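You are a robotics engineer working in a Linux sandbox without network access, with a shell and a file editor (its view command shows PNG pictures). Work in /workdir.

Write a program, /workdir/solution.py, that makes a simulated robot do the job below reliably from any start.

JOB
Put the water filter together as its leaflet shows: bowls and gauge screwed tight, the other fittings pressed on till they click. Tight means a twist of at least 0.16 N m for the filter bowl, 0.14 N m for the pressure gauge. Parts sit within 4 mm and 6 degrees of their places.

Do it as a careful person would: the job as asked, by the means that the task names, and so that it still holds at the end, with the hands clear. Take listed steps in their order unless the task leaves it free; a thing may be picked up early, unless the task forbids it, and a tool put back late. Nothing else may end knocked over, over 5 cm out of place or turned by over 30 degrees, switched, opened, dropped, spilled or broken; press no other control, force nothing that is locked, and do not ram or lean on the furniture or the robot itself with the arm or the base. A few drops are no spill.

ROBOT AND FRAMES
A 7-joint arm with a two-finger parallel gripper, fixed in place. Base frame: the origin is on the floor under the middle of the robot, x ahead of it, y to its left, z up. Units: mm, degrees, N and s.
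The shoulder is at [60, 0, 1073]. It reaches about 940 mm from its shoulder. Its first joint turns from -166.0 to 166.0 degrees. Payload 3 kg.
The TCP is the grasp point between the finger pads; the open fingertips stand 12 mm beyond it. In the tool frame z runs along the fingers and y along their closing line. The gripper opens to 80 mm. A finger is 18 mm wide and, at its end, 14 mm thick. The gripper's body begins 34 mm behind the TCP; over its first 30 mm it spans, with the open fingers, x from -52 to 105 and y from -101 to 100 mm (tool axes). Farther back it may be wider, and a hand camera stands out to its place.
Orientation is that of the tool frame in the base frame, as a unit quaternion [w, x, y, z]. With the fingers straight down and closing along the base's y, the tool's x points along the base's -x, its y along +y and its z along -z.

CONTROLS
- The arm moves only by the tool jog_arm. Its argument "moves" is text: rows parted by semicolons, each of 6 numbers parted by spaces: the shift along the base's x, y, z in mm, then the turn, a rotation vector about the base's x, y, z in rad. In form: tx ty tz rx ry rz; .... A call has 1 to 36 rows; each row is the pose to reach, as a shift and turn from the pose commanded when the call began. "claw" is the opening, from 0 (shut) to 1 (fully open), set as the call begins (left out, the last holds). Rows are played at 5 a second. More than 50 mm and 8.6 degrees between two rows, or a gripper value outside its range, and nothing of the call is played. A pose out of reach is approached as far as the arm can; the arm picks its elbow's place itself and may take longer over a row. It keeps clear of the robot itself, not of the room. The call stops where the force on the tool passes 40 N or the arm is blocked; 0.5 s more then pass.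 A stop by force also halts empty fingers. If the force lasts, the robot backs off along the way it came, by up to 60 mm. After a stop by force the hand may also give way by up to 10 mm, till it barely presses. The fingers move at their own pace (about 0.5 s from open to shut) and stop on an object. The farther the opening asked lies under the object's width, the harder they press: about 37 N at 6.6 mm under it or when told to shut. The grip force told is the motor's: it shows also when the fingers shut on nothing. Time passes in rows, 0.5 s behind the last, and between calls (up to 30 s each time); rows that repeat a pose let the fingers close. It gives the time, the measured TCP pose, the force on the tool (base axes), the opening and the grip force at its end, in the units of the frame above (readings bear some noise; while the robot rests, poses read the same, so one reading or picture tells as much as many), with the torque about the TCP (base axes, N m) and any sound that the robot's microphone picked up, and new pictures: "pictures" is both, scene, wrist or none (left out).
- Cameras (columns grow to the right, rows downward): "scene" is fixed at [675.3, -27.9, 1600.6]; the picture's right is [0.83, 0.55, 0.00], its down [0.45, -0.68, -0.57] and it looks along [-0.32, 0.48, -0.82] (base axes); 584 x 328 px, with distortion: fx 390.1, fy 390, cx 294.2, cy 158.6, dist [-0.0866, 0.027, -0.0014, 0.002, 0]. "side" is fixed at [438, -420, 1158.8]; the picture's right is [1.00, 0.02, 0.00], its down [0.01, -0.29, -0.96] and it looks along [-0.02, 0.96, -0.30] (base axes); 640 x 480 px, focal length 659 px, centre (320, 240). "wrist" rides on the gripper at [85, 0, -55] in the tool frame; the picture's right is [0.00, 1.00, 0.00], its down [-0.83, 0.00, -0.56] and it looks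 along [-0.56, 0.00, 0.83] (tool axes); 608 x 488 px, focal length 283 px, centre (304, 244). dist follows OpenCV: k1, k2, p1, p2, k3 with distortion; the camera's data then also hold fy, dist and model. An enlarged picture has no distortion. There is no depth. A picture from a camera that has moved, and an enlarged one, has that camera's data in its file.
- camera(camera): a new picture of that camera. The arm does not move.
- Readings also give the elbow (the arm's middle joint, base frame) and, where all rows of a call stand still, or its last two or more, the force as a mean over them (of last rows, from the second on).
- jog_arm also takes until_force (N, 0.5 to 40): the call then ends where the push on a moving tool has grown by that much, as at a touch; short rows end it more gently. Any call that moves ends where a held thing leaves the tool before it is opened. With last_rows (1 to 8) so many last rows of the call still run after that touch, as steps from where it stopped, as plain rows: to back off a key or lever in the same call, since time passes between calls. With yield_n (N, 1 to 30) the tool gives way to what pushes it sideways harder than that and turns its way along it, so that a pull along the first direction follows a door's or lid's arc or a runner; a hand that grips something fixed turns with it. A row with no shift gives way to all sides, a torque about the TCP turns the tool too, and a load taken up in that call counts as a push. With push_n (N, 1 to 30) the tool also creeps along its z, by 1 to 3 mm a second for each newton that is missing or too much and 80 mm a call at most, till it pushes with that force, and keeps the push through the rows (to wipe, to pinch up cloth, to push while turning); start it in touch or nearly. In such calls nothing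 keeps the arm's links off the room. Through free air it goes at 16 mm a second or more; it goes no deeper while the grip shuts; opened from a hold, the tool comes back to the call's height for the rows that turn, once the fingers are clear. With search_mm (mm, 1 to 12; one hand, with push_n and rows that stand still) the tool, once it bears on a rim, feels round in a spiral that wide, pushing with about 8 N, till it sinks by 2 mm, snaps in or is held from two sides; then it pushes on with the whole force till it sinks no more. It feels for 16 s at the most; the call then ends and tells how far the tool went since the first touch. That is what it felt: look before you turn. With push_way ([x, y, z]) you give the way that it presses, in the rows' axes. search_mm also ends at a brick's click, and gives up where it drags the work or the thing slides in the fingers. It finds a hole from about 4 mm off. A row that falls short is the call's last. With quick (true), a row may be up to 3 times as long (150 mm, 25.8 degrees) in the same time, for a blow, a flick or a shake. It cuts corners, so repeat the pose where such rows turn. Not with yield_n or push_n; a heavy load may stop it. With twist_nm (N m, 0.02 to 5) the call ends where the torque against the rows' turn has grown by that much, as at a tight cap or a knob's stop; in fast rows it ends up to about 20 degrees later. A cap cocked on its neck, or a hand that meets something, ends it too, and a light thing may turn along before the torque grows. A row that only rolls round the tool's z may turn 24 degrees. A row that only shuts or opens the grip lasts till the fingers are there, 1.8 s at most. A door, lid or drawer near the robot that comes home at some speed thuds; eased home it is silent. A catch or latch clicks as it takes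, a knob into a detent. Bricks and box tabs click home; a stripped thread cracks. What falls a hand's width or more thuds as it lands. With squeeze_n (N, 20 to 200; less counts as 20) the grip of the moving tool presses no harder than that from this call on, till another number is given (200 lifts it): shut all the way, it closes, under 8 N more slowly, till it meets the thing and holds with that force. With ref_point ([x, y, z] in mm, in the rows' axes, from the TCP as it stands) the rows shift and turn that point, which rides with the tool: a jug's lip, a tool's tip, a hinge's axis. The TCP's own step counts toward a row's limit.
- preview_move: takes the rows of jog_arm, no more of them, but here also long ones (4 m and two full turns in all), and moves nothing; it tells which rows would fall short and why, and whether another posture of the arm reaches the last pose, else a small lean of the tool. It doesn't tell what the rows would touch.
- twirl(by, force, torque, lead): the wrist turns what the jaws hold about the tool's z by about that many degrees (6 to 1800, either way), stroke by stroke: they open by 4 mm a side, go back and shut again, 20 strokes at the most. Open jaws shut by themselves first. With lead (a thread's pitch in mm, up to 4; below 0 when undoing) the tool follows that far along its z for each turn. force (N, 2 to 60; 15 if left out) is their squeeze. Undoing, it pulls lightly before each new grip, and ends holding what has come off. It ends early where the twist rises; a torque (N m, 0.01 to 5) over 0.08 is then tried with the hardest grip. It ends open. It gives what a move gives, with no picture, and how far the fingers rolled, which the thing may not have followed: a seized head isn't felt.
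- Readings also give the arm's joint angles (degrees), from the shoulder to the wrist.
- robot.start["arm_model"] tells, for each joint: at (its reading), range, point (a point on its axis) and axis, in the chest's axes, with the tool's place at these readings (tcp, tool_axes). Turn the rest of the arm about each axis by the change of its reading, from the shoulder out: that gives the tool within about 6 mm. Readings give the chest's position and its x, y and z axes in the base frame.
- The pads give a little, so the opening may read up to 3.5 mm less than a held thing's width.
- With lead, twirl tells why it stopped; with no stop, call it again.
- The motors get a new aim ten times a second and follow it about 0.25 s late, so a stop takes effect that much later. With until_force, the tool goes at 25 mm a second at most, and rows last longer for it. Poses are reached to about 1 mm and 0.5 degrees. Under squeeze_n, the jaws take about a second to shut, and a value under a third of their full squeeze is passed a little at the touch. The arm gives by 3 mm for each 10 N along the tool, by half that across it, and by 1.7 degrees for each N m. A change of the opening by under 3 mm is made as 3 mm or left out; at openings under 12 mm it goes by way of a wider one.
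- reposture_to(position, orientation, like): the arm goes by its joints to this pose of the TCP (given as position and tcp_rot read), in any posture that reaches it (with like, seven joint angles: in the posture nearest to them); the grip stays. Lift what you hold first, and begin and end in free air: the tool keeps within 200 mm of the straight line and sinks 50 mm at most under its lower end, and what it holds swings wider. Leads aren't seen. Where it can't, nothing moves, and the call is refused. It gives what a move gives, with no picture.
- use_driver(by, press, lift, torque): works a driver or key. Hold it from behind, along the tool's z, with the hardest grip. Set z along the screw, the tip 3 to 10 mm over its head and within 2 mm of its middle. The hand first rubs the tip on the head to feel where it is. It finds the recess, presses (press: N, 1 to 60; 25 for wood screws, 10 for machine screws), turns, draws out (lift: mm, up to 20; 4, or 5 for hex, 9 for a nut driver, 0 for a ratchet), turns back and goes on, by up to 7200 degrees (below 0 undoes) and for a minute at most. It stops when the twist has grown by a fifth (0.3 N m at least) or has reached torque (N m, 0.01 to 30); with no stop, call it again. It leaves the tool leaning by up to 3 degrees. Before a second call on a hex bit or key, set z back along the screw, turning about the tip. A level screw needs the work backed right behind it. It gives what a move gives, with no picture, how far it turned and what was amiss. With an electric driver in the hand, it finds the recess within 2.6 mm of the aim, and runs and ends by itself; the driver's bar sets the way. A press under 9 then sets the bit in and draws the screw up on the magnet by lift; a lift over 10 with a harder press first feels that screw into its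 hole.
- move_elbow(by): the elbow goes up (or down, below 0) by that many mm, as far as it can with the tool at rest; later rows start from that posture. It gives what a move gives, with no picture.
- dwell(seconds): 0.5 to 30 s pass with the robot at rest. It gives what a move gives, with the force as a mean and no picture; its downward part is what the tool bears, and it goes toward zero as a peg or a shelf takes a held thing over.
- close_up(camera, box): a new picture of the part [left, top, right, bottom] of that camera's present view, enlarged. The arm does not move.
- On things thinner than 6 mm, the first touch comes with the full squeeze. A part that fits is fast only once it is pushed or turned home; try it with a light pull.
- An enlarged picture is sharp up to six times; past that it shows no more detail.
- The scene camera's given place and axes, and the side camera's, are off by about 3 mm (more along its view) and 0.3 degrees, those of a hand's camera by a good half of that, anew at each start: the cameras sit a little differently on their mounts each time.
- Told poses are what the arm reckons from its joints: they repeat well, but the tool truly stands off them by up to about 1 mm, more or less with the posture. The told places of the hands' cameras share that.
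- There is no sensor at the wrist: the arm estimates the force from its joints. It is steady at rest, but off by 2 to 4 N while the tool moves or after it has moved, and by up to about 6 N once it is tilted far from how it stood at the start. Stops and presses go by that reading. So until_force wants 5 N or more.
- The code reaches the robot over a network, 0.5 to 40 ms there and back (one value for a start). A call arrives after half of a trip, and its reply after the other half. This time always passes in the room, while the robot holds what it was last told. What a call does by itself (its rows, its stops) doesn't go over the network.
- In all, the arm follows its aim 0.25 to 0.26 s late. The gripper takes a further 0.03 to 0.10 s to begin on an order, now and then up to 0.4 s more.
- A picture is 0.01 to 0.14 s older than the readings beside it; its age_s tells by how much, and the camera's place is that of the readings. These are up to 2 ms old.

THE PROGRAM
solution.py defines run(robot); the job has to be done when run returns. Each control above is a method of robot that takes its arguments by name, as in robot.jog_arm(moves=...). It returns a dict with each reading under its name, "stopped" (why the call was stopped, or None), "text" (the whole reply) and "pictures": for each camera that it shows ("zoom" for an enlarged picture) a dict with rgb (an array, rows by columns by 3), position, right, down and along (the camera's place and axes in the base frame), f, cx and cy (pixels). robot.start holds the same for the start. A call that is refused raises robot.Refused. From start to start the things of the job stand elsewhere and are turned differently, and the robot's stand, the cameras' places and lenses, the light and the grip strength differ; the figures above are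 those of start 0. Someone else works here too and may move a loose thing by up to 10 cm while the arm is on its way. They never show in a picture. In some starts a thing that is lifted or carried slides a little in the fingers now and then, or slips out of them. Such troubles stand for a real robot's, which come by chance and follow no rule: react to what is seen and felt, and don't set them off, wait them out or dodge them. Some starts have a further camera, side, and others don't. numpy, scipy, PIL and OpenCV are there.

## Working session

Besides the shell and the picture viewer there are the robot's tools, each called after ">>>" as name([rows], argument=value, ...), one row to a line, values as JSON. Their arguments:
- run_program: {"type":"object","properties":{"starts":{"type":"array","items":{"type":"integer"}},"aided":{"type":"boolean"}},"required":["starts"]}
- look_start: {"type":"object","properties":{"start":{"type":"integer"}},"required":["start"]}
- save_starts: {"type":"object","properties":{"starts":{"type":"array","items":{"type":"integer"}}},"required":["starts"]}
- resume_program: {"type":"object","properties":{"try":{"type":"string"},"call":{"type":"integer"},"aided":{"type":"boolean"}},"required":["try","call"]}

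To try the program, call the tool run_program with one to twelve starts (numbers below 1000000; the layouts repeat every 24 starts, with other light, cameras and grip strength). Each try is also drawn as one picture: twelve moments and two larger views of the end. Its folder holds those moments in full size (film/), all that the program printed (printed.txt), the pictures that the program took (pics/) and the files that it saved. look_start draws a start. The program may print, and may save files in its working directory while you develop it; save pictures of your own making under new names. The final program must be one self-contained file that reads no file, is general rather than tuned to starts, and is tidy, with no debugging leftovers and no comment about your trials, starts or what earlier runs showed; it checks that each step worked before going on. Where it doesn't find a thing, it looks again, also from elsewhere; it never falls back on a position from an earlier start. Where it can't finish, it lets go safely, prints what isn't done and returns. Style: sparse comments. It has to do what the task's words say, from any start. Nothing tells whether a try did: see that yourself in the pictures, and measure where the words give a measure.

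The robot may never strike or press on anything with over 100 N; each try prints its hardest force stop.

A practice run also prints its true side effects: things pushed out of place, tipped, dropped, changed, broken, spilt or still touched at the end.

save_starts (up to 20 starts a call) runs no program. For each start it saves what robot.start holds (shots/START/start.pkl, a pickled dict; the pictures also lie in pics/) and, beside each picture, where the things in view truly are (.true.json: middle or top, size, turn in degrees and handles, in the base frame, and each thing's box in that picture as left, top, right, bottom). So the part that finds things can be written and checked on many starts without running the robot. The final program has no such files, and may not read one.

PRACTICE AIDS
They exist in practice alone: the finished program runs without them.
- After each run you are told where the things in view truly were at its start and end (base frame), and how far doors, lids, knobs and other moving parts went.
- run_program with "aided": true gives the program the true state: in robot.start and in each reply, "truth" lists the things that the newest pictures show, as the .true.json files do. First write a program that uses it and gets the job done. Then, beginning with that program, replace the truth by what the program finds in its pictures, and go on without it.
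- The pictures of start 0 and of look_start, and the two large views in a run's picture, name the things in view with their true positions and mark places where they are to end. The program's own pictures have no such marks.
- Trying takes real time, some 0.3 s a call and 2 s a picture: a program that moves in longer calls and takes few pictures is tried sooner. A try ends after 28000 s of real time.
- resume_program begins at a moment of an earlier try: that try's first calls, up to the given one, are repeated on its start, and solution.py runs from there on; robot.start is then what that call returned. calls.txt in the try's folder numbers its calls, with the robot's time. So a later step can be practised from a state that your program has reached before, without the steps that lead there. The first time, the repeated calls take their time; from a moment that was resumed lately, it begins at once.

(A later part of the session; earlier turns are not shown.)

```bash
cd /workdir && cat prog/c_vision.py prog/d_arm.py
```

```text
# ---------------------------------------------------------------- vision

# Bounds on log(red/green), log(blue/green) and the brightest channel.
COLOURS = {
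    "red": ((0.66, 2.5), (-0.42, 0.2), (30, 999)),
    "orange": ((0.4, 0.72), (-1.0, -0.44), (65, 999)),
    "yellow": ((0.0, 0.36), (-2.5, -0.7), (80, 999)),
    "green": ((-2.0, -0.35), (-1.0, -0.15), (25, 999)),
    "blue": ((-1.2, -0.17), (0.24, 1.3), (30, 999)),
    "black": ((-0.12, 0.12), (-0.1, 0.2), (1, 95)),
    "white": ((-0.08, 0.09), (-0.12, 0.08), (125, 999)),
    "steel": ((-0.1, 0.1), (-0.1, 0.14), (55, 999)),
    "clear": ((-0.25, 0.11), (-0.1, 0.3), (50, 999)),
    "pad": ((-0.15, 0.15), (-0.15, 0.2), (1, 100)),
    "dark": ((-3, 3), (-3, 3), (1, 45)),
    "mirror": ((-3, 3), (-3, 3), (1, 999)),
}
RESTING = (30, 30, 0.001, 0.001, 0.001, 30)


def shades(rgb):
    logs = np.log(rgb + 4)
    return np.stack([logs[..., 0] - logs[..., 1], logs[..., 2] - logs[..., 1], 0.4 * logs.max(-1)], -1)


def limits(colour):
    red, blue, bright = COLOURS[colour]
    return np.array([red, blue, 0.4 * np.log(np.add(bright, 4))], np.float32).T


def likeness(shade, bounds):
    beyond = np.maximum(bounds[..., 0, :] - shade, shade - bounds[..., 1, :]).max(-1)
    return np.clip(1 - beyond / 0.1, 0, 1)


class View:
    """A picture, with its camera and the fingers that stand in it."""

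    def __init__(self, picture, tool, opening, offset, gain):
        self.rgb = cv2.GaussianBlur(np.asarray(picture["rgb"], np.float32) * np.float32(gain), (0, 0), 0.6)
        self.axes = np.array([picture["right"], picture["down"], picture["along"]], float)
        self.eye = np.array(picture["position"], float) + tool[:3, :3] @ offset
        self.f, self.centre = picture["f"], np.array([picture["cx"], picture["cy"]]) - 0.5
        self.size = np.array(self.rgb.shape[1::-1])
        self.tool = tool
        self.fingers = [Solid(tool @ s.frame, s.half + 1.5) for s in fingers(opening)]

    def project(self, points):
        local = (points - self.eye) @ self.axes.T
        depth = np.maximum(local[..., 2], 1)
        return self.centre + self.f * local[..., :2] / depth[..., None], depth

    def rays(self, pixels):
        return unit((pixels - self.centre) / self.f @ self.axes[:2] + self.axes[2])

    def within(self, pixels):
        return ((pixels > 3) & (pixels < self.size - 4)).all(-1)

    def sample(self, pixels):
        flat = np.clip(pixels, -1, self.size).astype(np.float32).reshape(-1, 2)
        rows = np.resize(flat, (len(flat) // 1000 + 1, 1000, 2))
        rgb = cv2.remap(self.rgb, rows, None, cv2.INTER_LINEAR, borderMode=cv2.BORDER_REPLICATE)
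        return rgb.reshape(-1, 3)[:len(flat)].reshape(pixels.shape[:-1] + (3,))


def outline(solids, edges, poses, eye, n):
    """Points on the outline as seen from the eye, their outward ways, lengths and colours."""
    eye = apply(inv(poses), eye[None])
    steps = (np.arange(n) + 0.5) / n * 2 - 1
    pieces = []
    for solid in solids:
        if not (solid.colour and solid.is_round):
            continue
        radius, _, half = solid.half
        axis, middle = solid.frame[:3, 2], solid.frame[:3, 3]
        height = ((eye - middle) @ axis)[..., None]
        aside = eye - middle - height * axis + 1e-6 * solid.frame[:3, 0]
        front = unit(aside)
        side = np.cross(axis, front)
        limb = np.arccos(np.minimum(1, radius / norm(aside, axis=-1, keepdims=True)))
        for end in (-1, 1):
            out = np.cos(limb) * front + end * np.sin(limb) * side
            if half > 1:
                pieces.append((middle + radius * out + half * steps[:, None] * axis, axis, out,
                               2 * half / n * (limb > 0), solid.colour))
            if solid.rims:
                facing = end * height > half
                arc = np.where(facing, np.pi - limb, limb)
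                around = arc * steps[:, None] + np.pi * facing
                out = np.cos(around) * front + np.sin(around) * side
                along = np.cross(axis, out)
                point = middle + radius * out + end * half * axis
                away = radius * out + end * half * axis
                pieces.append((point, along, away, 2 * arc * radius / n, solid.colour))
    for start, end, out, colour in edges:
        pieces.append(((start + end) / 2 + steps[:, None] * (end - start) / 2, unit(end - start), out,
                       norm(end - start) / n, colour))
    points, along, out, length = (
        np.concatenate([np.broadcast_to(piece[k], (len(poses), n, 3)) for piece in pieces], 1) for k in range(4))
    across = np.cross(along, unit(points - eye))
    length = length[..., 0] * norm(across, axis=-1)
    across = unit(across) * np.sign((across * out).sum(-1, keepdims=True))
    colours = np.repeat([piece[4] for piece in pieces], n)
    return apply(poses, points), across @ poses[:, :3, :3].transpose(0, 2, 1), length, colours


def bounds_of(colours):
    names, index = np.unique(colours, return_inverse=True)
    return np.array([limits(name) for name in names])[index]


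def agreement(view, points, outward, bounds, slack):
    """How well each point lies between the thing's colour and another, from 0 to 1."""
    inner, outer = (shades(view.sample(view.project(points + side * slack * outward)[0])) for side in (-1, 1))
    contrast = np.minimum(1, norm(inner - outer, axis=-1) / 0.16)
    return likeness(inner, bounds) * contrast * (1 - 0.35 * likeness(outer, bounds))


def seen_outline(kind, T, view, others, n=20):
    """The part of the outline that nothing hides and that has no like colour behind it."""
    points, outward, length, colours = outline(kind.solids, kind.edges, T[None], view.eye, n)
    points, outward, length = points[0], outward[0], length[0]
    pixels, depth = view.project(points)
    seen = view.within(pixels) & (length > 1e-3)
    beside = points + outward * np.maximum(0.8, 1.5 * depth / view.f)[:, None] - view.eye
    rays = np.stack([points - view.eye, beside])
    own = [solid.moved(T) for solid in kind.solids]
    for solid in own + others:
        middle = solid.frame[:3, 3] - view.eye
        if norm(np.cross(unit(beside), middle), axis=1).min() < norm(solid.half) + 3:
            entry = solid.entry(view.eye, rays)
            seen &= entry[0] > 1 - 1.2 / depth
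            if solid not in own:
                seen &= entry[1] > 1
            seen &= (entry[1] == np.inf) | (colours != solid.colour)
    return points[seen], outward[seen], length[seen], colours[seen]


def find_edges(view, points, outward, colours, reach):
    """For each point the plane through the eye and the nearest fitting edge, and its weight."""
    pixels, depth = view.project(points)
    rays = unit(points - view.eye)
    along = unit(view.project(points + 0.1 * np.cross(rays, outward))[0] - pixels)
    normal = along[:, ::-1] * [1, -1]
    normal *= np.sign((normal * (view.project(points + 0.1 * outward)[0] - pixels)).sum(1, keepdims=True))
    spread = np.maximum(reach * view.f / depth, 1.5)[:, None]
    span = int(min(1.6 * spread.max(), 60)) + 4
    steps = np.arange(-span, span + 1)
    profile = view.sample(pixels[:, None] + steps[:, None] * normal[:, None])
    like = likeness(shades(profile), bounds_of(colours)[:, None])
    change = norm(profile[:, 3:-1] - profile[:, 1:-3], axis=-1) / (profile[:, 2:-2].max(-1) + 40)
    slope = norm(profile[:, 3:-1] - profile[:, 1:-3], axis=-1)
    merit = np.minimum(change, 0.15 + 0.2 * change) * (0.1 + like[:, :-4]) * (1 - 0.6 * like[:, 4:])
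    merit[:, 1:-1] *= (slope[:, 1:-1] >= slope[:, :-2]) & (slope[:, 1:-1] >= slope[:, 2:])
    merit *= np.exp(-(steps[2:-2] / spread) ** 2)
    best = merit[:, 1:-1].argmax(1) + 1
    rows = np.arange(len(best))
    before, at, after = (slope[rows, best + k] for k in (-1, 0, 1))
    offset = steps[best + 2] + np.clip(0.5 * (after - before) / (2 * at - before - after + 1e-6), -0.5, 0.5)
    found = pixels + offset[:, None] * normal
    planes = unit(np.cross(view.rays(found), view.rays(found + along)))
    return planes, np.minimum(1, merit[rows, best] / 0.1)


def fit(kind, T, views, others, reach, spread=RESTING, frame=None):
    """Moves the pose onto the edges in the views, by about `spread` (mm, degrees) in `frame`."""
    if frame is None:
        frame = shift(*Thing(kind, T).middle)
    stiffness = np.diag(1 / (np.array(spread) * np.repeat([1, np.pi / 180], 3)) ** 2)
    local, move = inv(frame) @ T, np.zeros(6)
    stiffness[3:, 3:] += 1e6 * kind.is_round * np.outer(local[:3, 2], local[:3, 2])
    for scale in (1, 0.6, 0.3, 0.15):
        data = []
        for view in views:
            points, outward, length, colours = seen_outline(kind, T, view, others + view.fingers)
            if len(points):
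                planes, weight = find_edges(view, points, outward, colours, reach * scale)
                pixel = view.project(points)[1] / view.f
                data.append((apply(inv(T), points), planes @ frame[:3, :3], planes @ (view.eye - frame[:3, 3]),
                             pixel, weight * np.minimum(1, length / pixel / 3)))
        if not data:
            break
        points, planes, level, pixel, weight = map(np.concatenate, zip(*data))
        for _ in range(4):
            arms = apply(pose(rotation(move[3:]), np.zeros(3)) @ local, points)
            miss = level - ((arms + move[:3]) * planes).sum(1)
            J = np.hstack([planes, np.cross(arms, planes)])
            trust = weight / (1 + (miss / np.maximum(0.6 * pixel, reach * scale / 3)) ** 2) / (0.8 * pixel) ** 2
            move += np.linalg.solve(J.T * trust @ J + stiffness, J.T @ (trust * miss) - stiffness @ move)
        T = frame @ pose(rotation(move[3:]), move[:3]) @ local
    return T


def judge(kind, T, views, others):
    """How well the views bear the pose out (0 to 1), and the length and the share of outline that they show."""
    good = total = share = 0.0
    for view in views:
        points, outward, length, colours = seen_outline(kind, T, view, others + view.fingers)
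        if len(points):
            slack = np.maximum(1.2, 1.6 * view.project(points)[1] / view.f)[:, None]
            good += length @ agreement(view, points, outward, bounds_of(colours), slack)
            total += length.sum()
            share += length.sum() / outline(kind.solids, kind.edges, T[None], view.eye, 4)[2].sum()
    return good / (total + 10), total, share


def guesses(kind, rest, view, others, around):
    """Likely poses of a thing that rests this way, with a rough score for each."""
    key = (kind.top if kind.top and rest is UPRIGHT else kind.marks[0]).moved(rest)
    anchor = key.frame[:3, 3]
    level = TABLE + anchor[2]
    pixel = max(view.eye[2] - level, 60) / view.f
    like = likeness(shades(view.rgb), limits(key.colour))
    near, wide = (cv2.GaussianBlur(like, (0, 0), min(30, k * key.half[0] / pixel)) for k in (0.6, 1.8))
    step = max(1, round(kind.slack / pixel))
    pixels = np.argwhere(near[::step, ::step] > 0.015)[:, ::-1] * step
    rays = view.rays(pixels)
    distance = (level - view.eye[2]) / np.minimum(rays[:, 2], -1e-3)
    spots = view.eye + rays * distance[:, None]
    free = norm(spots[:, :2] - around[0], axis=1) < around[1]
    for solid in others + view.fingers:
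        if solid.colour != "clear":
            free[free] = solid.entry(view.eye, rays[free]) > distance[free] + 8
    count = 1 if kind.is_round and abs(rest[2, 2]) > 0.9 else kind.headings
    stands_out = (near - 0.8 * wide)[pixels[free, 1], pixels[free, 0]]
    spots = spots[free][np.argsort(-stands_out)[:max(1000, 30000 // count)]]
    turned = turn(Z, np.arange(count) * 360 / count) @ shift(*-anchor) @ rest
    poses = (shift(*spots.T)[:, None] @ turned).reshape(-1, 4, 4)
    scores = np.zeros(len(poses))
    alive = np.arange(len(poses))
    for n, keep in ((2, 1500), (8, 300)):
        for batch in np.array_split(alive, len(alive) // 4000 + 1):
            if len(batch):
                points, outward, length, colours = outline(kind.marks, kind.edges, poses[batch], view.eye, n)
                good = agreement(view, points, outward, bounds_of(colours), kind.slack)
                shown = length * view.within(view.project(points)[0])
                scores[batch] = (good * shown).sum(1) / np.maximum(shown.sum(1), 0.6 * length.sum(1))
        alive = alive[np.argsort(-scores[alive])[:keep]]
    return poses[alive], scores[alive]


def overlaps(thing, others):
    """Whether the thing would stand inside another."""
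    core = np.array([apply(s.frame, [(0, 0, -0.6 * s.half[2]), (0, 0, 0), (0, 0, 0.6 * s.half[2])])
                     for s in thing.solids[:2]]).reshape(-1, 3)
    grow = min(thing.kind.solids[0].half[0], 15) / 2
    return any((np.abs(apply(inv(s.frame), core)) < s.half * (0.8 if s.is_round else 1) + grow).all(1).any()
               for s in others)


def detect(kind, count, views, others, around):
    """Up to `count` things of a kind that the views show within a circle, the surest first."""
    starts = []
    for rest in kind.rests:
        poses, scores = map(np.concatenate, zip(*(guesses(kind, rest, view, others, around) for view in views)))
        middles = apply(poses, kind.middle[None])[:, 0]
        for _ in range(count + 3):
            if scores.max(initial=0) > 0.2:
                best = scores.argmax()
                starts.append(poses[best])
                alike = np.trace(poses[:, :3, :3] @ poses[best, :3, :3].T, axis1=1, axis2=2) > 2.5
                scores[alike & (norm(middles - middles[best], axis=1) < 4 * kind.slack)] = 0
    rated = []
    for T in starts:
        T = fit(kind, T, views, others, 2 * kind.slack)
        score, length, _ = judge(kind, T, views, others)
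        if score > kind.sure:
            rated.append(((score - 0.35) * length, Thing(kind, T)))
    found = []
    for _, thing in sorted(rated, key=lambda entry: -entry[0]):
        if len(found) < count and not overlaps(thing, others + [s for t in found for s in t.solids]):
            found.append(thing)
    return found


def neck_gain(views, base):
    """The gains that give the base's white necks their usual shade."""
    spots = apply(base.pose, [(x + 15 * np.cos(a), BACK_ROW + 15 * np.sin(a), NECK)
                              for x in POSTS.values() for a in np.arange(12) * np.pi / 6])
    pixels = [view.project(spots)[0] for view in views]
    whites = np.concatenate([view.sample(p)[view.within(p)] for view, p in zip(views, pixels)])
    return np.array([190, 188, 180]) / np.percentile(whites, 60, axis=0)


def white_gain(view, opening):
    """The gains that make the fingers' white a neutral grey."""
    spots = [(8.7, side * (opening / 2 + 12), z) for side in (-1, 1) for z in np.arange(-3, 6)]
    return 165 / np.median(view.sample(view.project(apply(view.tool, spots))[0]), 0)


def camera_offset(view, opening):
    """How far the camera stands off its told place (tool axes), from the edges of the pads."""
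    lines = [((8.7, 9.5, -5), (8.7, 9.5, 6), Y), ((-7, 8.2, -6.2), (7, 8.2, -6.2), Y),
             ((8.7, 1.5, 9.3), (8.7, 7, 9.3), Z), ((-8.7, 1.5, -6.2), (-8.7, 7, -6.2), -X)]
    edges = [((np.array(a) + Y * opening / 2) * mirror, (np.array(b) + Y * opening / 2) * mirror, out * mirror, "pad")
             for a, b, out in lines for mirror in ((1, 1, 1), (1, -1, 1))]
    pads = Kind("pads", [], edges=edges)
    view.fingers = []
    T = view.tool
    for reach in (4, 1):
        T = fit(pads, T, [view], [], reach, (10, 10, 10, 0.01, 0.01, 0.01), T)
    return (inv(T) @ view.tool)[:3, 3], judge(pads, T, [view], [])[0]


# ---------------------------------------------------------------- the arm

class Arm:
    """The arm's kinematics, for many postures (in rad) at once."""

    def __init__(self, start):
        model = start["arm_model"]
        self.at = np.radians(model["at"])
        self.low, self.high = np.radians(model["range"]).T + np.radians([[4], [-4]])
        self.low[3] = np.radians(38)
        self.axes = unit(np.array(model["axis"], float))
        self.points = np.array(model["point"], float) + start["chest position"]
        self.shoulder = self.points[1]
        self.mishaps = []
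        self.tool = np.eye(4)
        self.tool = inv(self.forward(np.radians([start["joint angles"]]))[0][0]) @ tool_pose(start)

    def forward(self, q):
        """The tool's poses, and the joints' points and axes."""
        R, t = np.tile(np.eye(3), (len(q), 1, 1)), np.zeros((len(q), 3))
        points, axes = [], []
        for point, axis, change in zip(self.points, self.axes, (q - self.at).T[..., None, None]):
            points.append(R @ point + t)
            axes.append(R @ axis)
            K = np.cross(np.eye(3), axis)
            R = R @ (np.eye(3) + np.sin(change) * K + (1 - np.cos(change)) * (K @ K))
            t = points[-1] - R @ point
        return pose(R, t) @ self.tool, np.stack(points, 1), np.stack(axes, 1)

    def postures(self, tools):
        """Elbow-up postures for these tool poses, and which of them get there."""
        wrist = tools[:, :3, 3] - 207 * tools[:, :3, 2] - self.shoulder
        q = np.tile(np.radians([0, 20, 0, 110, 0, 50, 0]), (len(tools), 1))
        q[:, 0] = np.arctan2(wrist[:, 1], wrist[:, 0])
        R = (inv(self.forward(q)[0]) @ tools)[:, :3, :3]
        middle = (self.low[6] + self.high[6]) / 2
        roll = np.arctan2(R[:, 1, 0] - R[:, 0, 1], R[:, 0, 0] + R[:, 1, 1])
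        q[:, 6] = (roll - middle + np.pi) % (2 * np.pi) - np.pi + middle
        for _ in range(12):
            now, points, axes = self.forward(q)
            off = np.cross(now[:, :3, :3], tools[:, :3, :3], axis=1).sum(2) / 2
            miss = np.hstack([(tools[:, :3, 3] - now[:, :3, 3]) / 300, off])
            J = np.concatenate([np.cross(axes, now[:, None, :3, 3] - points) / 300, axes], 2)
            J[:, 2] = 0
            move = (J @ np.linalg.solve(J.transpose(0, 2, 1) @ J + 1e-3 * np.eye(6), miss[..., None]))[..., 0]
            q = np.clip(q + move / np.maximum(1, 1.5 * np.abs(move).max(1, keepdims=True)), self.low, self.high)
        return q, norm(miss, axis=1) < 0.004

    def strain(self, q):
        """A cost for joints near their limits and for a wrist that is nearly straight."""
        room = np.degrees(np.minimum(q - self.low, self.high - q))
        return (2 * np.clip(1 - room / [20, 20, 20, 25, 20, 20, 25], 0, 1) ** 2).sum(1) + (
            np.clip(np.degrees(np.abs(q[:, 4])) / 45 - 1, 0, 2) ** 2)
```

```bash
cd /workdir && cat prog/e_plan.py prog/f_hand.py
```

```text
# ---------------------------------------------------------------- planning

def skin(solids, step):
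    points = np.concatenate([solid.surface(step) for solid in solids])
    for solid in solids:
        depth = solid.half * ([0.7, 0.7, 1] if solid.is_round else 1) - np.abs(apply(inv(solid.frame), points))
        points = points[depth.min(1) < 1]
    return points[np.unique(np.round(points / step * 2), axis=0, return_index=True)[1]]


FINGER_SKIN = skin(fingers(2), 7)
HAND_SKIN = np.concatenate([skin(HAND, 14), skin([post(55, -260, -165)], 28)])
LINK_SKIN = 70 * unit(np.array([(x, y, z) for x in (-1, 0, 1) for y in (-1, 0, 1) for z in (-1, 0)], float))
GAP = 10
TILTS = np.arange(-12, 13) * 7.5


def finger_skin(opening):
    return FINGER_SKIN + np.sign(FINGER_SKIN) * Y * (np.asarray(opening)[..., None, None] / 2 - 1)


def cloud(poses, points):
    """Points under each of the poses, as x, y and z of shape (poses, points)."""
    poses = np.float32(poses)
    return np.moveaxis(poses[:, :3, :3] @ np.float32(points).swapaxes(-1, -2) + poses[:, :3, 3:], 1, 0)


class Relief:
    """The solids seen from above, grown by margins of 1.5, 3, 4.5, 7.5, 12 and 18 mm."""
    CELL = 1.5

    def __init__(self, solids):
        spans = np.array([s.frame[:2, 3] + np.outer((-1, 1), np.abs(s.frame[:2, :3]) @ s.half) for s in solids])
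        self.corner = np.float32(spans.min((0, 1)) - 25)
        self.size = ((spans.max((0, 1)) + 25 - self.corner) / self.CELL).astype(int).tolist()
        top = np.zeros(self.size, np.float32)
        for solid, ((i, j), (k, m)) in zip(solids, ((spans - self.corner) / self.CELL).astype(int)):
            spots = self.corner + (np.moveaxis(np.mgrid[i:k + 1, j:m + 1], 0, -1) + 0.5) * self.CELL
            heights = 2000 - solid.entry(np.insert(spots, 2, 2000, -1), -Z)
            top[i:k + 1, j:m + 1] = np.maximum(top[i:k + 1, j:m + 1], heights)
        self.layers = []
        for cells in (1, 1, 1, 2, 3, 4):
            disc = np.uint8(np.hypot(*np.ogrid[-cells:cells + 1, -cells:cells + 1]) < cells + 0.3)
            top = cv2.dilate(top, disc) + 0.6 * cells * self.CELL
            self.layers.append(top)

    def cells(self, points):
        i, j = (np.clip((points[k] - self.corner[k]) / self.CELL, 0, self.size[k] - 1).astype(np.int32) for k in (0, 1))
        return i * self.size[1] + j

    def margins(self, points):
        """How many of the margins each row of a cloud keeps."""
        cells, kept = self.cells(points), np.full(len(points[2]), len(self.layers))
        close = points[2] <= self.layers[-1].take(cells)
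        rows, cells, heights = close.nonzero()[0], cells[close], points[2][close]
        for count, layer in reversed(list(enumerate(self.layers))):
            kept[rows[heights <= layer.take(cells)]] = count
        return kept

    def rise(self, points):
        """How far each row of a cloud has to rise to keep the widest margin."""
        return (np.maximum(self.layers[-1].take(self.cells(points)), TABLE) - points[2]).max(-1)


@dataclass(eq=False)
class Move:
    """A thing is taken at `source` and let go at `target`, to end at `rest`; `grasp` is the tool in its frame."""
    thing: Thing
    seat: Seat
    goal: str
    rest: np.ndarray
    source: np.ndarray
    target: np.ndarray
    grasp: np.ndarray
    grip: Grip
    cost: float


class Planner:
    """Chooses how to take and place the things of one kind, coming from above."""

    def __init__(self, arm, kind, held=None):
        self.arm, self.kind, self.held = arm, kind, held
        series = [(grip, grip.frame @ turn(Y, TILTS) @ DOWN @ shift(z=-back), grip.cost + 0.5 * (back > 3))
                  for grip in kind.grips for back in ((3, 7) if grip.width < 45 else (3,))]
        if held:
            series.append((held.grip, held.grasp @ turn(Y, TILTS), 0))
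        choices = [(grip, grasp, cost) for grip, grasps, cost in series for grasp in grasps]
        self.grips, self.grasps, self.prior = map(np.array, zip(*choices))
        self.widths = np.array([grip.width for grip in self.grips])

    def costs(self, poses, relief, among=True):
        """The cost of each grasp at each of a thing's equivalent poses, and the postures."""
        tools = poses[:, None] @ self.grasps
        lean, slope = angle(tools[..., :3, 2], -Z), np.abs(90 - angle(tools[..., :3, 1], Z))
        live = np.nonzero((lean < 92) & (slope < 20) & among)
        cost, q = np.full(lean.shape, np.inf), np.zeros(lean.shape + (7,))
        q[live], reached = self.arm.postures(tools[live])
        own = Relief(Thing(self.kind, poses[0]).solids)
        for batch in np.array_split(np.transpose(live)[reached], reached.sum() // 200 + 1):
            batch = tuple(batch.T)
            cost[batch] = self.arm.strain(q[batch]) + self.crowding(
                tools[batch], self.widths[batch[1]] + GAP, q[batch], relief, own)
        for mishap in self.arm.mishaps:
            cost += 2 * ((norm(tools[..., :2, 3] - mishap[:2, 3], axis=-1) < 25)
                         & (np.abs(tools[..., :3, :3] - mishap[:3, :3]).max((-1, -2)) < 0.2))
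        return cost + (lean / 45) ** 2 + (slope / 10) ** 2, q

    def crowding(self, tools, openings, q, relief, own):
        tips, body = cloud(tools, finger_skin(openings)), cloud(tools, HAND_SKIN)
        joints = self.arm.forward(q)[1]
        links = np.concatenate([joints[:, 4:5] + share * (joints[:, 3:4] - joints[:, 4:5]) + LINK_SKIN
                                for share in (0, 0.2, 0.4)], 1)
        cost = (np.array([np.inf, 6, 2, 0.7, 0.2, 0, 0])[relief.margins(tips)]
                + np.array([np.inf, np.inf, np.inf, 3, 1, 0.3, 0])[relief.margins(body)]
                + np.array([np.inf, np.inf, 2, 0.5, 0, 0, 0])[own.margins(body)]
                + np.interp(body[2].min(1) - TABLE, (4, 15), (2, 0), left=np.inf))
        free = (own.margins(tips) > 0) & (tips[2].min(1) > TABLE + 1.5) & (relief.rise(links.transpose(2, 0, 1)) < 0)
        return np.where(free, cost, np.inf)

    def options(self, T, relief, among=True):
        """For each grasp of the thing at T its least cost, and the equivalent pose that has it."""
        poses = T @ self.kind.symmetries
        cost = self.costs(poses, relief, among)[0]
        return cost.min(0), poses[cost.argmin(0)]

    def ease(self, T, relief):
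        """The cost of the best grasp of the thing at T."""
        cost = (self.options(T, relief, self.prior < 0.1)[0] + self.prior).min()
        return cost if cost < 2 else (self.options(T, relief)[0] + self.prior).min()

    def askew(self, cost, poses):
        """The options when a squat thing may also be left leaning a little, to right itself."""
        index = np.arange(len(cost))
        steps = np.arange(-2, 3)[:, None]
        other = index + steps * (np.abs(index % len(TILTS) + steps - len(TILTS) // 2) <= len(TILTS) // 2)
        total = cost[other] + 0.5 * np.abs(steps)
        other = other[total.argmin(0), index]
        return total.min(0), poses[other] @ self.grasps[other] @ inv(self.grasps)

    def move(self, thing, seat, goal, relief, stops=(), straight=True):
        """The first move of the cheapest way to the goal, straight or by some of the stops (name, pose)."""
        if self.held:
            take, sources = np.full(len(self.grasps), np.inf), np.broadcast_to(thing.pose, self.grasps.shape)
            take[-len(TILTS) // 2] = 0
        else:
            take, sources = self.options(thing.pose, relief)
        exact = np.array([grip.exact for grip in self.grips])
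        finish, targets = self.options(goal, relief, exact & (bool(stops) | (take < np.inf)))
        finish += (angle((targets @ self.grasps)[:, :3, 2], -Z) / 35) ** 2
        ways = [(finish if straight else finish + np.inf, targets, ("seat", goal))]
        if stops:
            leave = [self.options(T, relief) for _, T in stops]
            arrive = [self.askew(*option) if name == "table" and self.kind.is_squat else option
                      for (name, _), option in zip(stops, leave)]
            leave_cost, arrive_cost = (np.array([cost for cost, _ in side]) for side in (leave, arrive))
            onward = finish if straight else np.minimum(finish, 20)
            for _ in range(3):
                through = arrive_cost + (leave_cost + self.prior + onward).min(1, keepdims=True) + 3
                onward = np.minimum(onward, through.min(0))
            ways += zip(through, (poses for _, poses in arrive), stops)
        total = take + self.prior + np.array([way[0] for way in ways])
        way, k = np.unravel_index(total.argmin(), total.shape)
        return Move(thing, seat, *ways[way][2], sources[k], ways[way][1][k], self.grasps[k], self.grips[k],
                    total[way, k])

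    def stroke(self, T, depth, relief):
        """The best grasp for screwing the thing at T down: cost, first tool pose, degrees and width."""
        step = 7.5
        poses = T @ turn(Z, -np.arange(48) * step)
        steep = angle(self.grasps[:, :3, 2], -Z) < 50
        (high, q), (low, _) = (self.costs(shift(z=z) @ poses, relief, steep) for z in (0, -depth))
        cost = worst = np.maximum(high, low) + self.prior
        best = (np.inf, None, 0, 0)
        for n in range(1, 17):
            wraps = np.abs(np.roll(q[..., 6], -n, 0) - np.roll(q[..., 6], 1 - n, 0)) > 1
            worst = np.maximum(worst, np.where(wraps, np.inf, np.roll(cost, -n, 0)))
            first, k = np.unravel_index(worst.argmin(), worst.shape)
            total = worst[first, k] + 20 / n
            if total < best[0]:
                best = (total, poses[first] @ self.grasps[k], n * step, self.widths[k])
        return best
# ---------------------------------------------------------------- moving and looking

class Trouble(Exception):
    """Something went otherwise than planned."""


def paced(path, mm, degrees):
    """Poses along a path, no farther apart than that."""
    path = np.array(path)
    far, turned = apart(path[1:], path[:-1])
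    along = np.r_[0, np.cumsum(np.maximum(far / mm, turned / degrees) + 1e-6)]
    marks = np.linspace(0, along[-1], int(along[-1] + 1.99))[1:]
    return list(pose(Slerp(along, Rotation.from_matrix(path[:, :3, :3]))(marks).as_matrix(),
                     np.stack([np.interp(marks, along, path[:, k, 3]) for k in range(3)], 1)))


class Hand:
    def __init__(self, robot):
        self.robot, self.reading, self.arm = robot, robot.start, Arm(robot.start)
        self.aim, self.offset, self.gain, self.heard = self.pose, np.zeros(3), np.ones(3), ""

    @property
    def pose(self):
        return tool_pose(self.reading)

    @property
    def width(self):
        return self.reading["width"]

    def call(self, control, **arguments):
        try:
            self.reading = {**self.reading, **getattr(self.robot, control)(**arguments)}
        except self.robot.Refused as refusal:
            raise Trouble(f"refused: {refusal}") from None
        self.heard += "".join(line for line in self.reading["text"].splitlines() if "heard" in line)
        return self.reading["stopped"]

    def play(self, poses, **options):
        """Goes through the poses, one a row. Tells whether a touch or twist that was asked for ended it."""
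        for first in range(0, len(poses), 36):
            start, rows = self.aim, np.array(poses[first:first + 36])
            moves = np.hstack([rows[:, :3, 3] - start[:3, 3], rotvec(rows[:, :3, :3] @ start[:3, :3].T)])
            stopped = self.call("jog_arm", moves="; ".join(" ".join(f"{v:.4f}" for v in row) for row in moves),
                                **options)
            far, turned = apart(self.pose, rows[-1])
            self.aim = self.pose if stopped or far > 1.2 or turned > 1 else rows[-1]
            if "push_n" in options:
                return False
            if stopped and "asked" in stopped:
                return True
            if stopped or far > 8 or turned > 4:
                raise Trouble(stopped or "the arm fell short")
        return False

    def rise(self, mm):
        self.play(paced([self.aim, shift(z=mm) @ self.aim], 20, 7))

    def descend(self, goal, mm, force):
        """Goes across to stand over the goal, then down till a touch. Tells how high above it that was."""
        above = shift(z=self.aim[2, 3] - goal[2, 3]) @ goal
        self.play(paced([self.aim, above], 5, 2) + paced([above, goal], mm, 2), until_force=force)
        return self.pose[2, 3] - goal[2, 3]

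    def stay(self, rows, **options):
        self.play([self.aim] * rows, **options)

    def open(self, opening):
        self.stay(1, claw=min(opening, 80) / 80)

    def close(self, squeeze):
        self.stay(4, claw=0, squeeze_n=squeeze)

    def push(self, force, rows=8, **options):
        self.stay(rows, push_n=force, push_way=[0, 0, -1], **options)

    def skin(self, load=()):
        return np.concatenate([HAND_SKIN, finger_skin(self.width), np.reshape(load, (-1, 3))])

    def travel(self, goal, relief, load=(), floor=40):
        """Goes to the goal, or as far above it as keeps off the relief and `floor` mm over the table."""
        posture = self.arm.postures(goal[None])[0][0]
        now = np.radians(self.reading["joint angles"])
        path = self.arm.forward(np.linspace(now, posture, int(np.abs(posture - now).max() / 0.02) + 2))[0]
        path[0], path[-1] = self.aim, goal
        points = cloud(path, self.skin(load))
        rise = np.maximum(relief.rise(points) + 10, TABLE + floor - points[2].min(1))
        level = maximum_filter1d(path[:, 2, 3] + np.maximum(rise, 0), 7)
        path[:, 2, 3] = np.minimum(np.maximum.accumulate(level), np.maximum.accumulate(level[::-1])[::-1])
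        self.play(paced([self.aim, path[0]], 30, 7) + [path[0]] + paced(path, 40, 7))

    def look(self, box=None):
        self.stay(2, pictures="none" if box else "wrist")
        if box:
            self.call("close_up", camera="wrist", box=box)
        picture = self.reading["pictures"]["zoom" if box else "wrist"]
        return View(picture, self.pose, self.width, self.offset, self.gain)

    def calibrate(self):
        """Takes the camera's colour cast and its true place from the open fingers."""
        self.open(80)
        view = self.look([114, 250, 494, 488])
        gain = white_gain(view, self.width)
        view.rgb *= gain
        offset, score = camera_offset(view, self.width)
        self.gain = self.gain * gain
        if score > 0.5:
            self.offset = self.offset + offset
        return score > 0.5
```

```bash
cd /workdir && cat prog/g_world.py prog/h_job.py
```

```text
# ---------------------------------------------------------------- what stands where

def assembly(seats):
    """The base's shape with these seats filled."""
    return replace(BASE, details=BASE.details + [s.moved(seat.place) for seat in seats for s in seat.kind.solids])


class World:
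    """The things as last seen, and the seats that are done."""

    def __init__(self, arm):
        self.arm, self.things, self.done = arm, [], []
        self.base = self.ground = None

    def of(self, *kinds):
        return [thing for thing in self.things if thing.kind in kinds]

    def wanted(self, kind):
        return kind.count - len(self.of(kind)) - sum(seat.kind is kind for seat in self.done)

    def solids(self, but=()):
        return [solid for thing in self.things if thing not in but for solid in thing.solids]

    def relief(self, but=(), more=()):
        return Relief([block((0, 0, 0), (1, 1, 1)), *self.solids(but), *more])

    def start_of(self, seat):
        return self.base.pose @ seat.place @ shift(z=seat.thread)

    def finish(self, thing):
        self.things.remove(thing)
        self.done.append(thing.seat)
        self.base.kind = assembly(self.done)

    def put(self, thing, T):
        if thing is self.base:
            for rider in self.things:
                if rider.seat:
                    rider.pose = T @ inv(thing.pose) @ rider.pose
        thing.pose = T

    def follow(self, thing, views):
        """Refits a thing. Tells whether the views bear it out; None if they show too little of its place."""
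        others = self.solids([thing])
        if judge(thing.kind, thing.pose, views, others)[2] < 0.15:
            return None
        T = fit(thing.kind, thing.pose, views, others, 6)
        if judge(thing.kind, T, views, others)[0] < thing.kind.sure * (1 if apart(T, thing.pose)[0] > 3 else 0.5):
            return False
        self.put(thing, T)
        return True

    def search(self, kind, views, around):
        if self.wanted(kind) > 0:
            found = detect(kind, self.wanted(kind), views, self.solids(self.of(HOLDER) * (kind is SPOUT)), around)
            self.things += found
            if kind is SPOUT and found and found[0].pose[2, 2] > 0.9:
                self.things = [thing for thing in self.things if thing.kind is not HOLDER]
                self.things.append(Thing(HOLDER, found[0].pose @ inv(SPOUT.rests[0])))

    def find_base(self, views):
        if self.base and self.follow(self.base, views) is not False:
            return True
        others = self.solids([thing for thing in self.things if thing.seat or thing is self.base])
        found = detect(assembly(self.done), 1, views, others, (self.arm.shoulder[:2], 1100))
        if found and self.base:
            self.put(self.base, found[0].pose)
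        elif found:
            self.base = found[0]
            self.things += found
        return bool(found)

    def take_stock(self, views, held):
        """Forgets the loose things that have gone, and searches around the base for what is missing."""
        middle, first = self.base.pose[:2, 3], self.ground is None
        if first:
            self.search(LEAFLET, views, (middle + 450 * unit(middle - self.arm.shoulder[:2]), 700))
        gone = [thing for thing in self.of(*LIDS, *PARTS)
                if not thing.seat and thing is not held and self.follow(thing, views) is False]
        self.things = [thing for thing in self.things if thing not in gone]
        for kind in [lid for lid in LIDS if first or any(thing.kind is lid for thing in gone)] + PARTS:
            self.search(kind, views, (middle, 520))
        if first:
            self.ground = cv2.convexHull(np.float32(
                [thing.pose[:2, 3] if thing.kind is LEAFLET else thing.middle[:2] for thing in self.things]))

    def free_spots(self, thing):
        """A few spots on the table with room around them, in easy reach."""
        low, high = self.ground.min((0, 1)), self.ground.max((0, 1))
        spots = np.mgrid[low[0]:high[0]:15, low[1]:high[1]:15].reshape(2, -1).T
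        spots = spots[[cv2.pointPolygonTest(self.ground, tuple(spot), True) > 10 for spot in spots]]
        points = np.concatenate([s.surface(15) for s in self.solids([thing, self.base])
                                 + Thing(assembly(SEATS), self.base.pose).solids])
        tall = np.clip((points[:, 2] - TABLE - 30) * 0.4, 0, 30)
        room = np.array([(norm(points[:, :2] - spot, axis=1) - tall).min() for spot in spots])
        merit = np.minimum(room, 80) - 0.25 * np.maximum(0, np.abs(norm(spots - self.arm.shoulder[:2], axis=1) - 600) - 70)
        chosen = []
        for _ in range(2):
            chosen.append(spots[merit.argmax()])
            merit[norm(spots - chosen[-1], axis=1) < 90] = -np.inf
        return chosen

    def stops(self, thing, seat, relief):
        """Poses in which a thing may be left on its way: on the table, or loosely on its stub."""
        kind = thing.kind
        rests = kind.rests[1:] if kind is SPOUT else [rest for rest in kind.rests if rest[2, 2] > -0.9]
        stops = [("table", shift(*spot, TABLE) @ turn(Z, way) @ shift(*-apply(rest, kind.middle)[:2]) @ rest)
                 for spot in self.free_spots(thing) for rest in rests
                 for way in range(0, 1 if kind.is_round and rest[2, 2] > 0.9 else 360, 30)]
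        if kind is SPOUT and seat in self.open_seats():
            stops += [("stub", self.start_of(seat) @ shift(z=2) @ turn(Z, way)) for way in range(0, 360, 15)]
        points = skin(kind.solids, 8)
        return [(name, T) for name, T in stops
                if relief.margins(cloud(shift(z=[24 * (name == "stub")]) @ T, points))[0] > 3]

    def open_seats(self):
        """The seats of the leaflet's present step that may be filled next."""
        step = next(([seat for seat in step if seat not in self.done] for step in STEPS
                     if not set(step) <= set(self.done)), [])
        return [seat for seat in step if seat.kind.count == 1 or seat is step[0]]

    def route(self, thing, seat, straight=True, held=None):
        planner, relief = Planner(self.arm, thing.kind, held), self.relief([thing])
        move = planner.move(thing, seat, self.start_of(seat), relief, straight=straight)
        if move.cost > 5.5 and (held or planner.ease(thing.pose, relief) < np.inf):
            move = planner.move(thing, seat, self.start_of(seat), relief, self.stops(thing, seat, relief), straight)
        return move

    def set_aside(self, thing):
        seat = next(seat for seat in SEATS if seat.kind is thing.kind and seat not in self.done)
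        return self.route(thing, seat, straight=False)

    def unblock(self, things):
        """A move that takes a part out of the way of one of these, if there is any."""
        moves = []
        for thing in things:
            planner = Planner(self.arm, thing.kind)
            near = [other for other in self.of(*PARTS) if other is not thing and norm(other.middle - thing.middle) < 250]
            if planner.ease(thing.pose, self.relief([thing, *near])) < np.inf:
                moves += [(min(planner.ease(thing.pose, self.relief([thing, other])), 20)
                           + norm(other.middle - thing.middle) / 100, other) for other in near]
        for _, other in sorted(moves, key=lambda entry: entry[0]):
            move = self.set_aside(other)
            if move.cost < np.inf:
                return move
        return None

    def shut_in_by(self, move):
        """The loose parts that would be hard to take once this move's seat is filled."""
        loose = self.of(*PARTS)
        now, then = self.relief(loose), self.relief(loose, Thing(move.thing.kind, move.target).solids)
        for thing in loose:
            if thing is not move.thing and norm(thing.middle[:2] - move.target[:2, 3]) < 330:
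                planner = Planner(self.arm, thing.kind)
                cost = planner.ease(thing.pose, then)
                if cost > 4 and cost > planner.ease(thing.pose, now) + 1:
                    yield thing

    def next_move(self):
        due = [(thing, seat) for seat in self.open_seats() for thing in self.of(seat.kind)]
        moves = []
        for thing, seat in sorted(due, key=lambda pair: -pair[0].pose[2, 2]):
            moves.append(self.route(thing, seat))
            if moves[-1].cost < 1.5:
                break
        move = min(moves, key=lambda move: move.cost, default=None)
        if not move or move.cost == np.inf:
            return self.unblock([thing for thing, _ in due])
        if move.goal == "seat" and not move.thing.kind.is_squat:
            for thing in self.shut_in_by(move):
                early = self.set_aside(thing)
                early = early if early.cost < np.inf else self.unblock([thing])
                if early:
                    return early
        return move
# ---------------------------------------------------------------- the job

IN_HAND = (0.4, 0.2, 4, 0.2, 1, 0.3)
LOOSELY_IN_HAND = (3, 2, 3, 10, 10, 10)
ON_SEAT = (0.7, 0.7, 4, 0.5, 0.5, 5)
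SURVEY = np.array([(-70, 230), (-70, -190), (-130, 10)])


class Job:
    def __init__(self, robot):
        self.hand = Hand(robot)
        self.world = World(self.hand.arm)
        self.held = None
        self.troubles = 0
        self.chance = np.random.default_rng(0)
        scene = robot.start["pictures"]["scene"]
        eye, along = np.array(scene["position"]), np.array(scene["along"])
        self.search_at = (eye + along * (TABLE - eye[2]) / along[2])[:2]

    def travel(self, goal, floor=40):
        but, load = [], ()
        if self.held:
            but, load = [self.held.thing], apply(inv(self.held.grasp), skin(self.held.thing.kind.solids, 8))
        self.hand.travel(goal, self.world.relief(but), load, floor)

    def look(self):
        view = self.hand.look()
        if self.held:
            self.held.thing.pose = self.hand.pose @ inv(self.held.grasp)
        return view

    def look_down(self, spot):
        shoulder = self.hand.arm.shoulder[:2]
        out = unit(spot - shoulder) * np.clip(norm(spot - shoulder), 450, 680)
        camera = shift(*shoulder + out, TABLE + 460) @ turn(Z, heading(out) + 165) @ turn(Y, 34) @ DOWN
        self.travel(camera @ shift(-85, 0, 55), floor=150 if self.held else 300)
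        return self.look()

    def survey(self):
        """Looks over the table from above, from other places after each trouble, and takes stock."""
        hand, world = self.hand, self.world
        jitter = self.chance.normal(0, 40 * np.clip(self.troubles - 1, 0, 2), (4, 2))
        views = [self.look_down(self.search_at + jitter[3])]
        middle = world.base.pose[:2, 3] if world.find_base(views) else self.search_at
        out = unit(middle - hand.arm.shoulder[:2])
        views += [self.look_down(middle + spot) for spot in (SURVEY + jitter[:3]) @ [out, (-out[1], out[0])]]
        if not world.find_base(views):
            raise Trouble("the base isn't to be seen")
        if world.ground is None:
            gain = neck_gain(views, world.base)
            hand.gain = hand.gain * gain
            for view in views:
                view.rgb *= gain
        world.take_stock(views, self.held and self.held.thing)
        missing = [kind.name for kind in PARTS if world.wanted(kind) > 0]
        if missing and self.troubles < 3:
            raise Trouble("not to be seen: " + ", ".join(missing))
        self.search_at = None
        if self.held:
            move = world.route(self.held.thing, self.held.seat, self.held.goal == "seat", self.held)
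            self.held = move if move.cost < np.inf else self.held

    def confirm(self, thing, views):
        """Refits a thing. A first doubt calls for a survey; what that has borne out is believed."""
        seen = self.world.follow(thing, views)
        if seen is False and not thing.doubted:
            thing.doubted = True
            raise Trouble(f"the {thing.kind.name} isn't where it was")
        thing.doubted = False

    def check_room(self, tool, thing):
        points = cloud(shift(z=[2]) @ tool, self.hand.skin())
        if not self.world.relief([thing]).margins(points)[0]:
            raise Trouble(f"no room for the hand at the {thing.kind.name}")

    def straddle(self, thing, tool, width):
        """Brings the open fingers around a thing, to `tool` if it is still where it was."""
        hand, world = self.hand, self.world
        grasp = inv(thing.pose) @ tool
        hand.open(width + GAP)
        hover = shift(z=max(60, Relief(thing.solids).rise(cloud(tool[None], hand.skin()))[0])) @ tool
        self.travel(hover)
        if hand.pose[2, 3] > hover[2, 3] + 20 and hand.descend(hover, 5, 10) > 5:
            raise Trouble("something is in the hand's way")
        self.confirm(world.base if thing.seat else thing, [self.look()])
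        tool = thing.pose @ grasp
        self.check_room(tool, thing)
        if hand.descend(tool, 5, 8) > 2:
            raise Trouble(f"the fingers met something at the {thing.kind.name}")
        return tool

    def grip(self, thing, width):
        self.hand.close(20 if thing.kind is SEAL else 200)
        if not -6 < self.hand.width - width < 3:
            self.hand.open(width + GAP)
            raise Trouble(f"the {thing.kind.name} wasn't caught")

    def let_go(self, width):
        self.hand.open(width + GAP)
        self.held = None
        self.hand.rise(60)

    def take(self, move):
        tool = self.straddle(move.thing, move.source @ move.grasp, move.grip.width)
        self.grip(move.thing, move.grip.width)
        off = inv(tool) @ self.hand.pose
        move.grasp = move.grasp @ shift(off[0, 3], 0, off[2, 3]) @ turn(Y, np.degrees(rotvec(off[:3, :3])[1]))
        self.held, move.thing.seat = move, None

    def see_hold(self, views):
        """Finds whether the held thing has slid or turned in the fingers."""
        move = self.held
        thing, kind, others = move.thing, move.thing.kind, self.world.solids([move.thing])
        across = move.grasp[:3, 1]
        squash = np.eye(4)
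        if kind.is_round:
            squash[:3, :3] += (self.hand.width / move.grip.width - 1) * np.outer(across, across)
        jaws = thing.pose @ pose(np.stack([np.cross(across, Z), across, Z], 1), move.grasp[:3, 3])
        spread, frame = (IN_HAND, jaws) if move.grip.exact else (LOOSELY_IN_HAND, self.hand.pose)
        T = fit(kind, thing.pose @ squash, views, others, 6, spread, frame)
        seen = judge(kind, T, views, others)[0] > kind.sure
        T, points = T @ inv(squash), skin(kind.solids, 8)
        if seen and norm(apply(T, points) - apply(thing.pose, points), axis=1).max() > 2.5 * move.grip.exact:
            thing.pose, move.grasp = T, inv(T) @ self.hand.pose

    def lower(self, tool):
        """Lowers the held thing till it bears, feeling for its post if it comes down beside that."""
        hand = self.hand
        for _ in range(3):
            if hand.descend(shift(z=-2) @ tool, 3, 6) < 6:
                return
            hand.push(10, search_mm=5)
            if hand.pose[2, 3] - tool[2, 3] < 4:
                return
            tool = shift(*(hand.pose - tool)[:2, 3]) @ tool
        raise Trouble(f"the {self.held.thing.kind.name} doesn't go on")

    def press(self):
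        hand = self.hand
        for force in (10, 17, 24, 30, 30):
            if "snap" not in hand.heard:
                hand.push(force)
        hand.push(2, rows=5)
        if "snap" not in hand.heard:
            raise Trouble(f"the {self.held.thing.kind.name} doesn't click")

    def deliver(self):
        hand, world, move = self.hand, self.world, self.held
        thing, seat, on_table = move.thing, move.seat, move.goal == "table"
        height = 30 if on_table else seat.lead_in - seat.thread + 10
        base = world.base.pose
        self.travel(shift(z=height) @ move.target @ move.grasp)
        for last in (False, True):
            views = [self.look()]
            self.see_hold(views)
            if not on_table:
                self.confirm(world.base, views)
            moved = UPRIGHT if on_table else world.base.pose @ inv(base)
            tool = moved @ move.target @ move.grasp
            self.check_room(tool, thing)
            if last or hand.pose[2, 3] < tool[2, 3] + height + 25:
                break
            if hand.descend(shift(z=height) @ tool, 5, 8) > 5:
                raise Trouble(f"the {thing.kind.name} met something")
        hand.heard = ""
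        if not on_table:
            self.lower(tool)
        elif hand.descend(shift(z=-1) @ tool, 3, 6) > 8:
            raise Trouble(f"the {thing.kind.name} met something")
        if move.goal == "seat" and seat.clicks:
            self.press()
        self.let_go(move.grip.width)
        thing.pose, thing.seat, thing.turned = moved @ move.rest, None if on_table else seat, 0
        if move.goal == "seat" and not seat.turns:
            self.inspect(thing)

    def inspect(self, thing):
        """Looks whether a thing sits in its place."""
        world, views = self.world, [self.look()]
        self.confirm(world.base, views)
        others, place = world.solids([thing]), world.base.pose @ thing.seat.place
        T = fit(thing.kind, place, views, others, 6, ON_SEAT, place)
        score, _, share = judge(thing.kind, T, views, others)
        if not thing.seat.clicks and not thing.seat.turns and share > 0.3:
            if score < 0.2:
                thing.seat = None
                raise Trouble(f"the {thing.kind.name} isn't in its place")
            if T[2, 3] > place[2, 3] + 4:
                thing.pose = T
                raise Trouble(f"the {thing.kind.name} sits too high")
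        world.finish(thing)

    def screw(self, thing):
        """Turns a thing down stroke by stroke, slowly near the end, till it resists two grips in a row."""
        hand, seat = self.hand, thing.seat
        cost, first, span, width = Planner(hand.arm, thing.kind).stroke(
            thing.pose, seat.thread, self.world.relief([thing]))
        if cost == np.inf:
            raise Trouble(f"no room to turn the {thing.kind.name}")
        first = self.straddle(thing, first, width)
        axis, full, stops, gone = shift(*thing.pose[:3, 3]), 360 * seat.turns, 0, 0

        def helix(degrees, turned):
            depth = seat.thread * np.minimum(turned / full, 1)
            return list(axis @ shift(z=-depth) @ turn(Z, -degrees) @ inv(axis) @ first)

        while stops < 2:
            if thing.turned > 1.5 * full:
                raise Trouble(f"the {thing.kind.name} doesn't tighten")
            if gone:
                hand.open(width + GAP)
                hand.play(helix(np.linspace(gone, 0, int(gone / 7.5) + 2)[1:], thing.turned))
            self.grip(thing, width)
            fast = np.clip(full - 60 - thing.turned, 0, span) * (not stops)
            angles = np.r_[np.arange(0, fast, 7.5), np.arange(fast, span, 1.5), span][1:]
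            stopped = hand.play(helix(angles, thing.turned + angles + 60), twist_nm=0.45)
            gone = apart(hand.pose, first)[1]
            stops = (stops + 1 if gone < 10 else 1) if stopped else 0
            thing.turned += gone
        self.let_go(width)
        self.inspect(thing)

    def advance(self):
        world, done = self.world, len(self.world.done)
        waiting = [thing for thing in world.things if thing.seat and thing.seat.turns]
        if self.search_at is not None:
            self.survey()
        elif self.held:
            self.deliver()
        elif waiting:
            self.screw(waiting[0])
        else:
            move = world.next_move()
            if move is None:
                raise Trouble(f"no way to take the {world.open_seats()[0].kind.name}")
            self.take(move)
        self.troubles *= len(world.done) == done

    def recover(self):
        """Gets the hand clear after a trouble, and has the table surveyed."""
        hand, move = self.hand, self.held
        self.troubles += 1
        if self.search_at is None:
            self.search_at = hand.pose[:2, 3]
            hand.arm.mishaps.append(hand.pose)
        hand.stay(3)
        if move and hand.width < move.grip.width - 7:
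            self.world.things.remove(move.thing)
            self.held = None
        if not self.held and hand.reading["grip_force"] > 5:
            hand.open(hand.width + GAP)
        if hand.pose[2, 3] < TABLE + 300:
            hand.rise(50)


def run(robot):
    job = Job(robot)
    job.hand.calibrate()
    while job.world.open_seats() and job.troubles < 8:
        try:
            job.advance()
        except Trouble as trouble:
            print("Trouble:", trouble)
            job.recover()
    job.hand.rise(80)
    left = [seat.kind.name for seat in SEATS if seat not in job.world.done]
    print("Not done: " + ", ".join(left) if left else "The filter is put together.")
```

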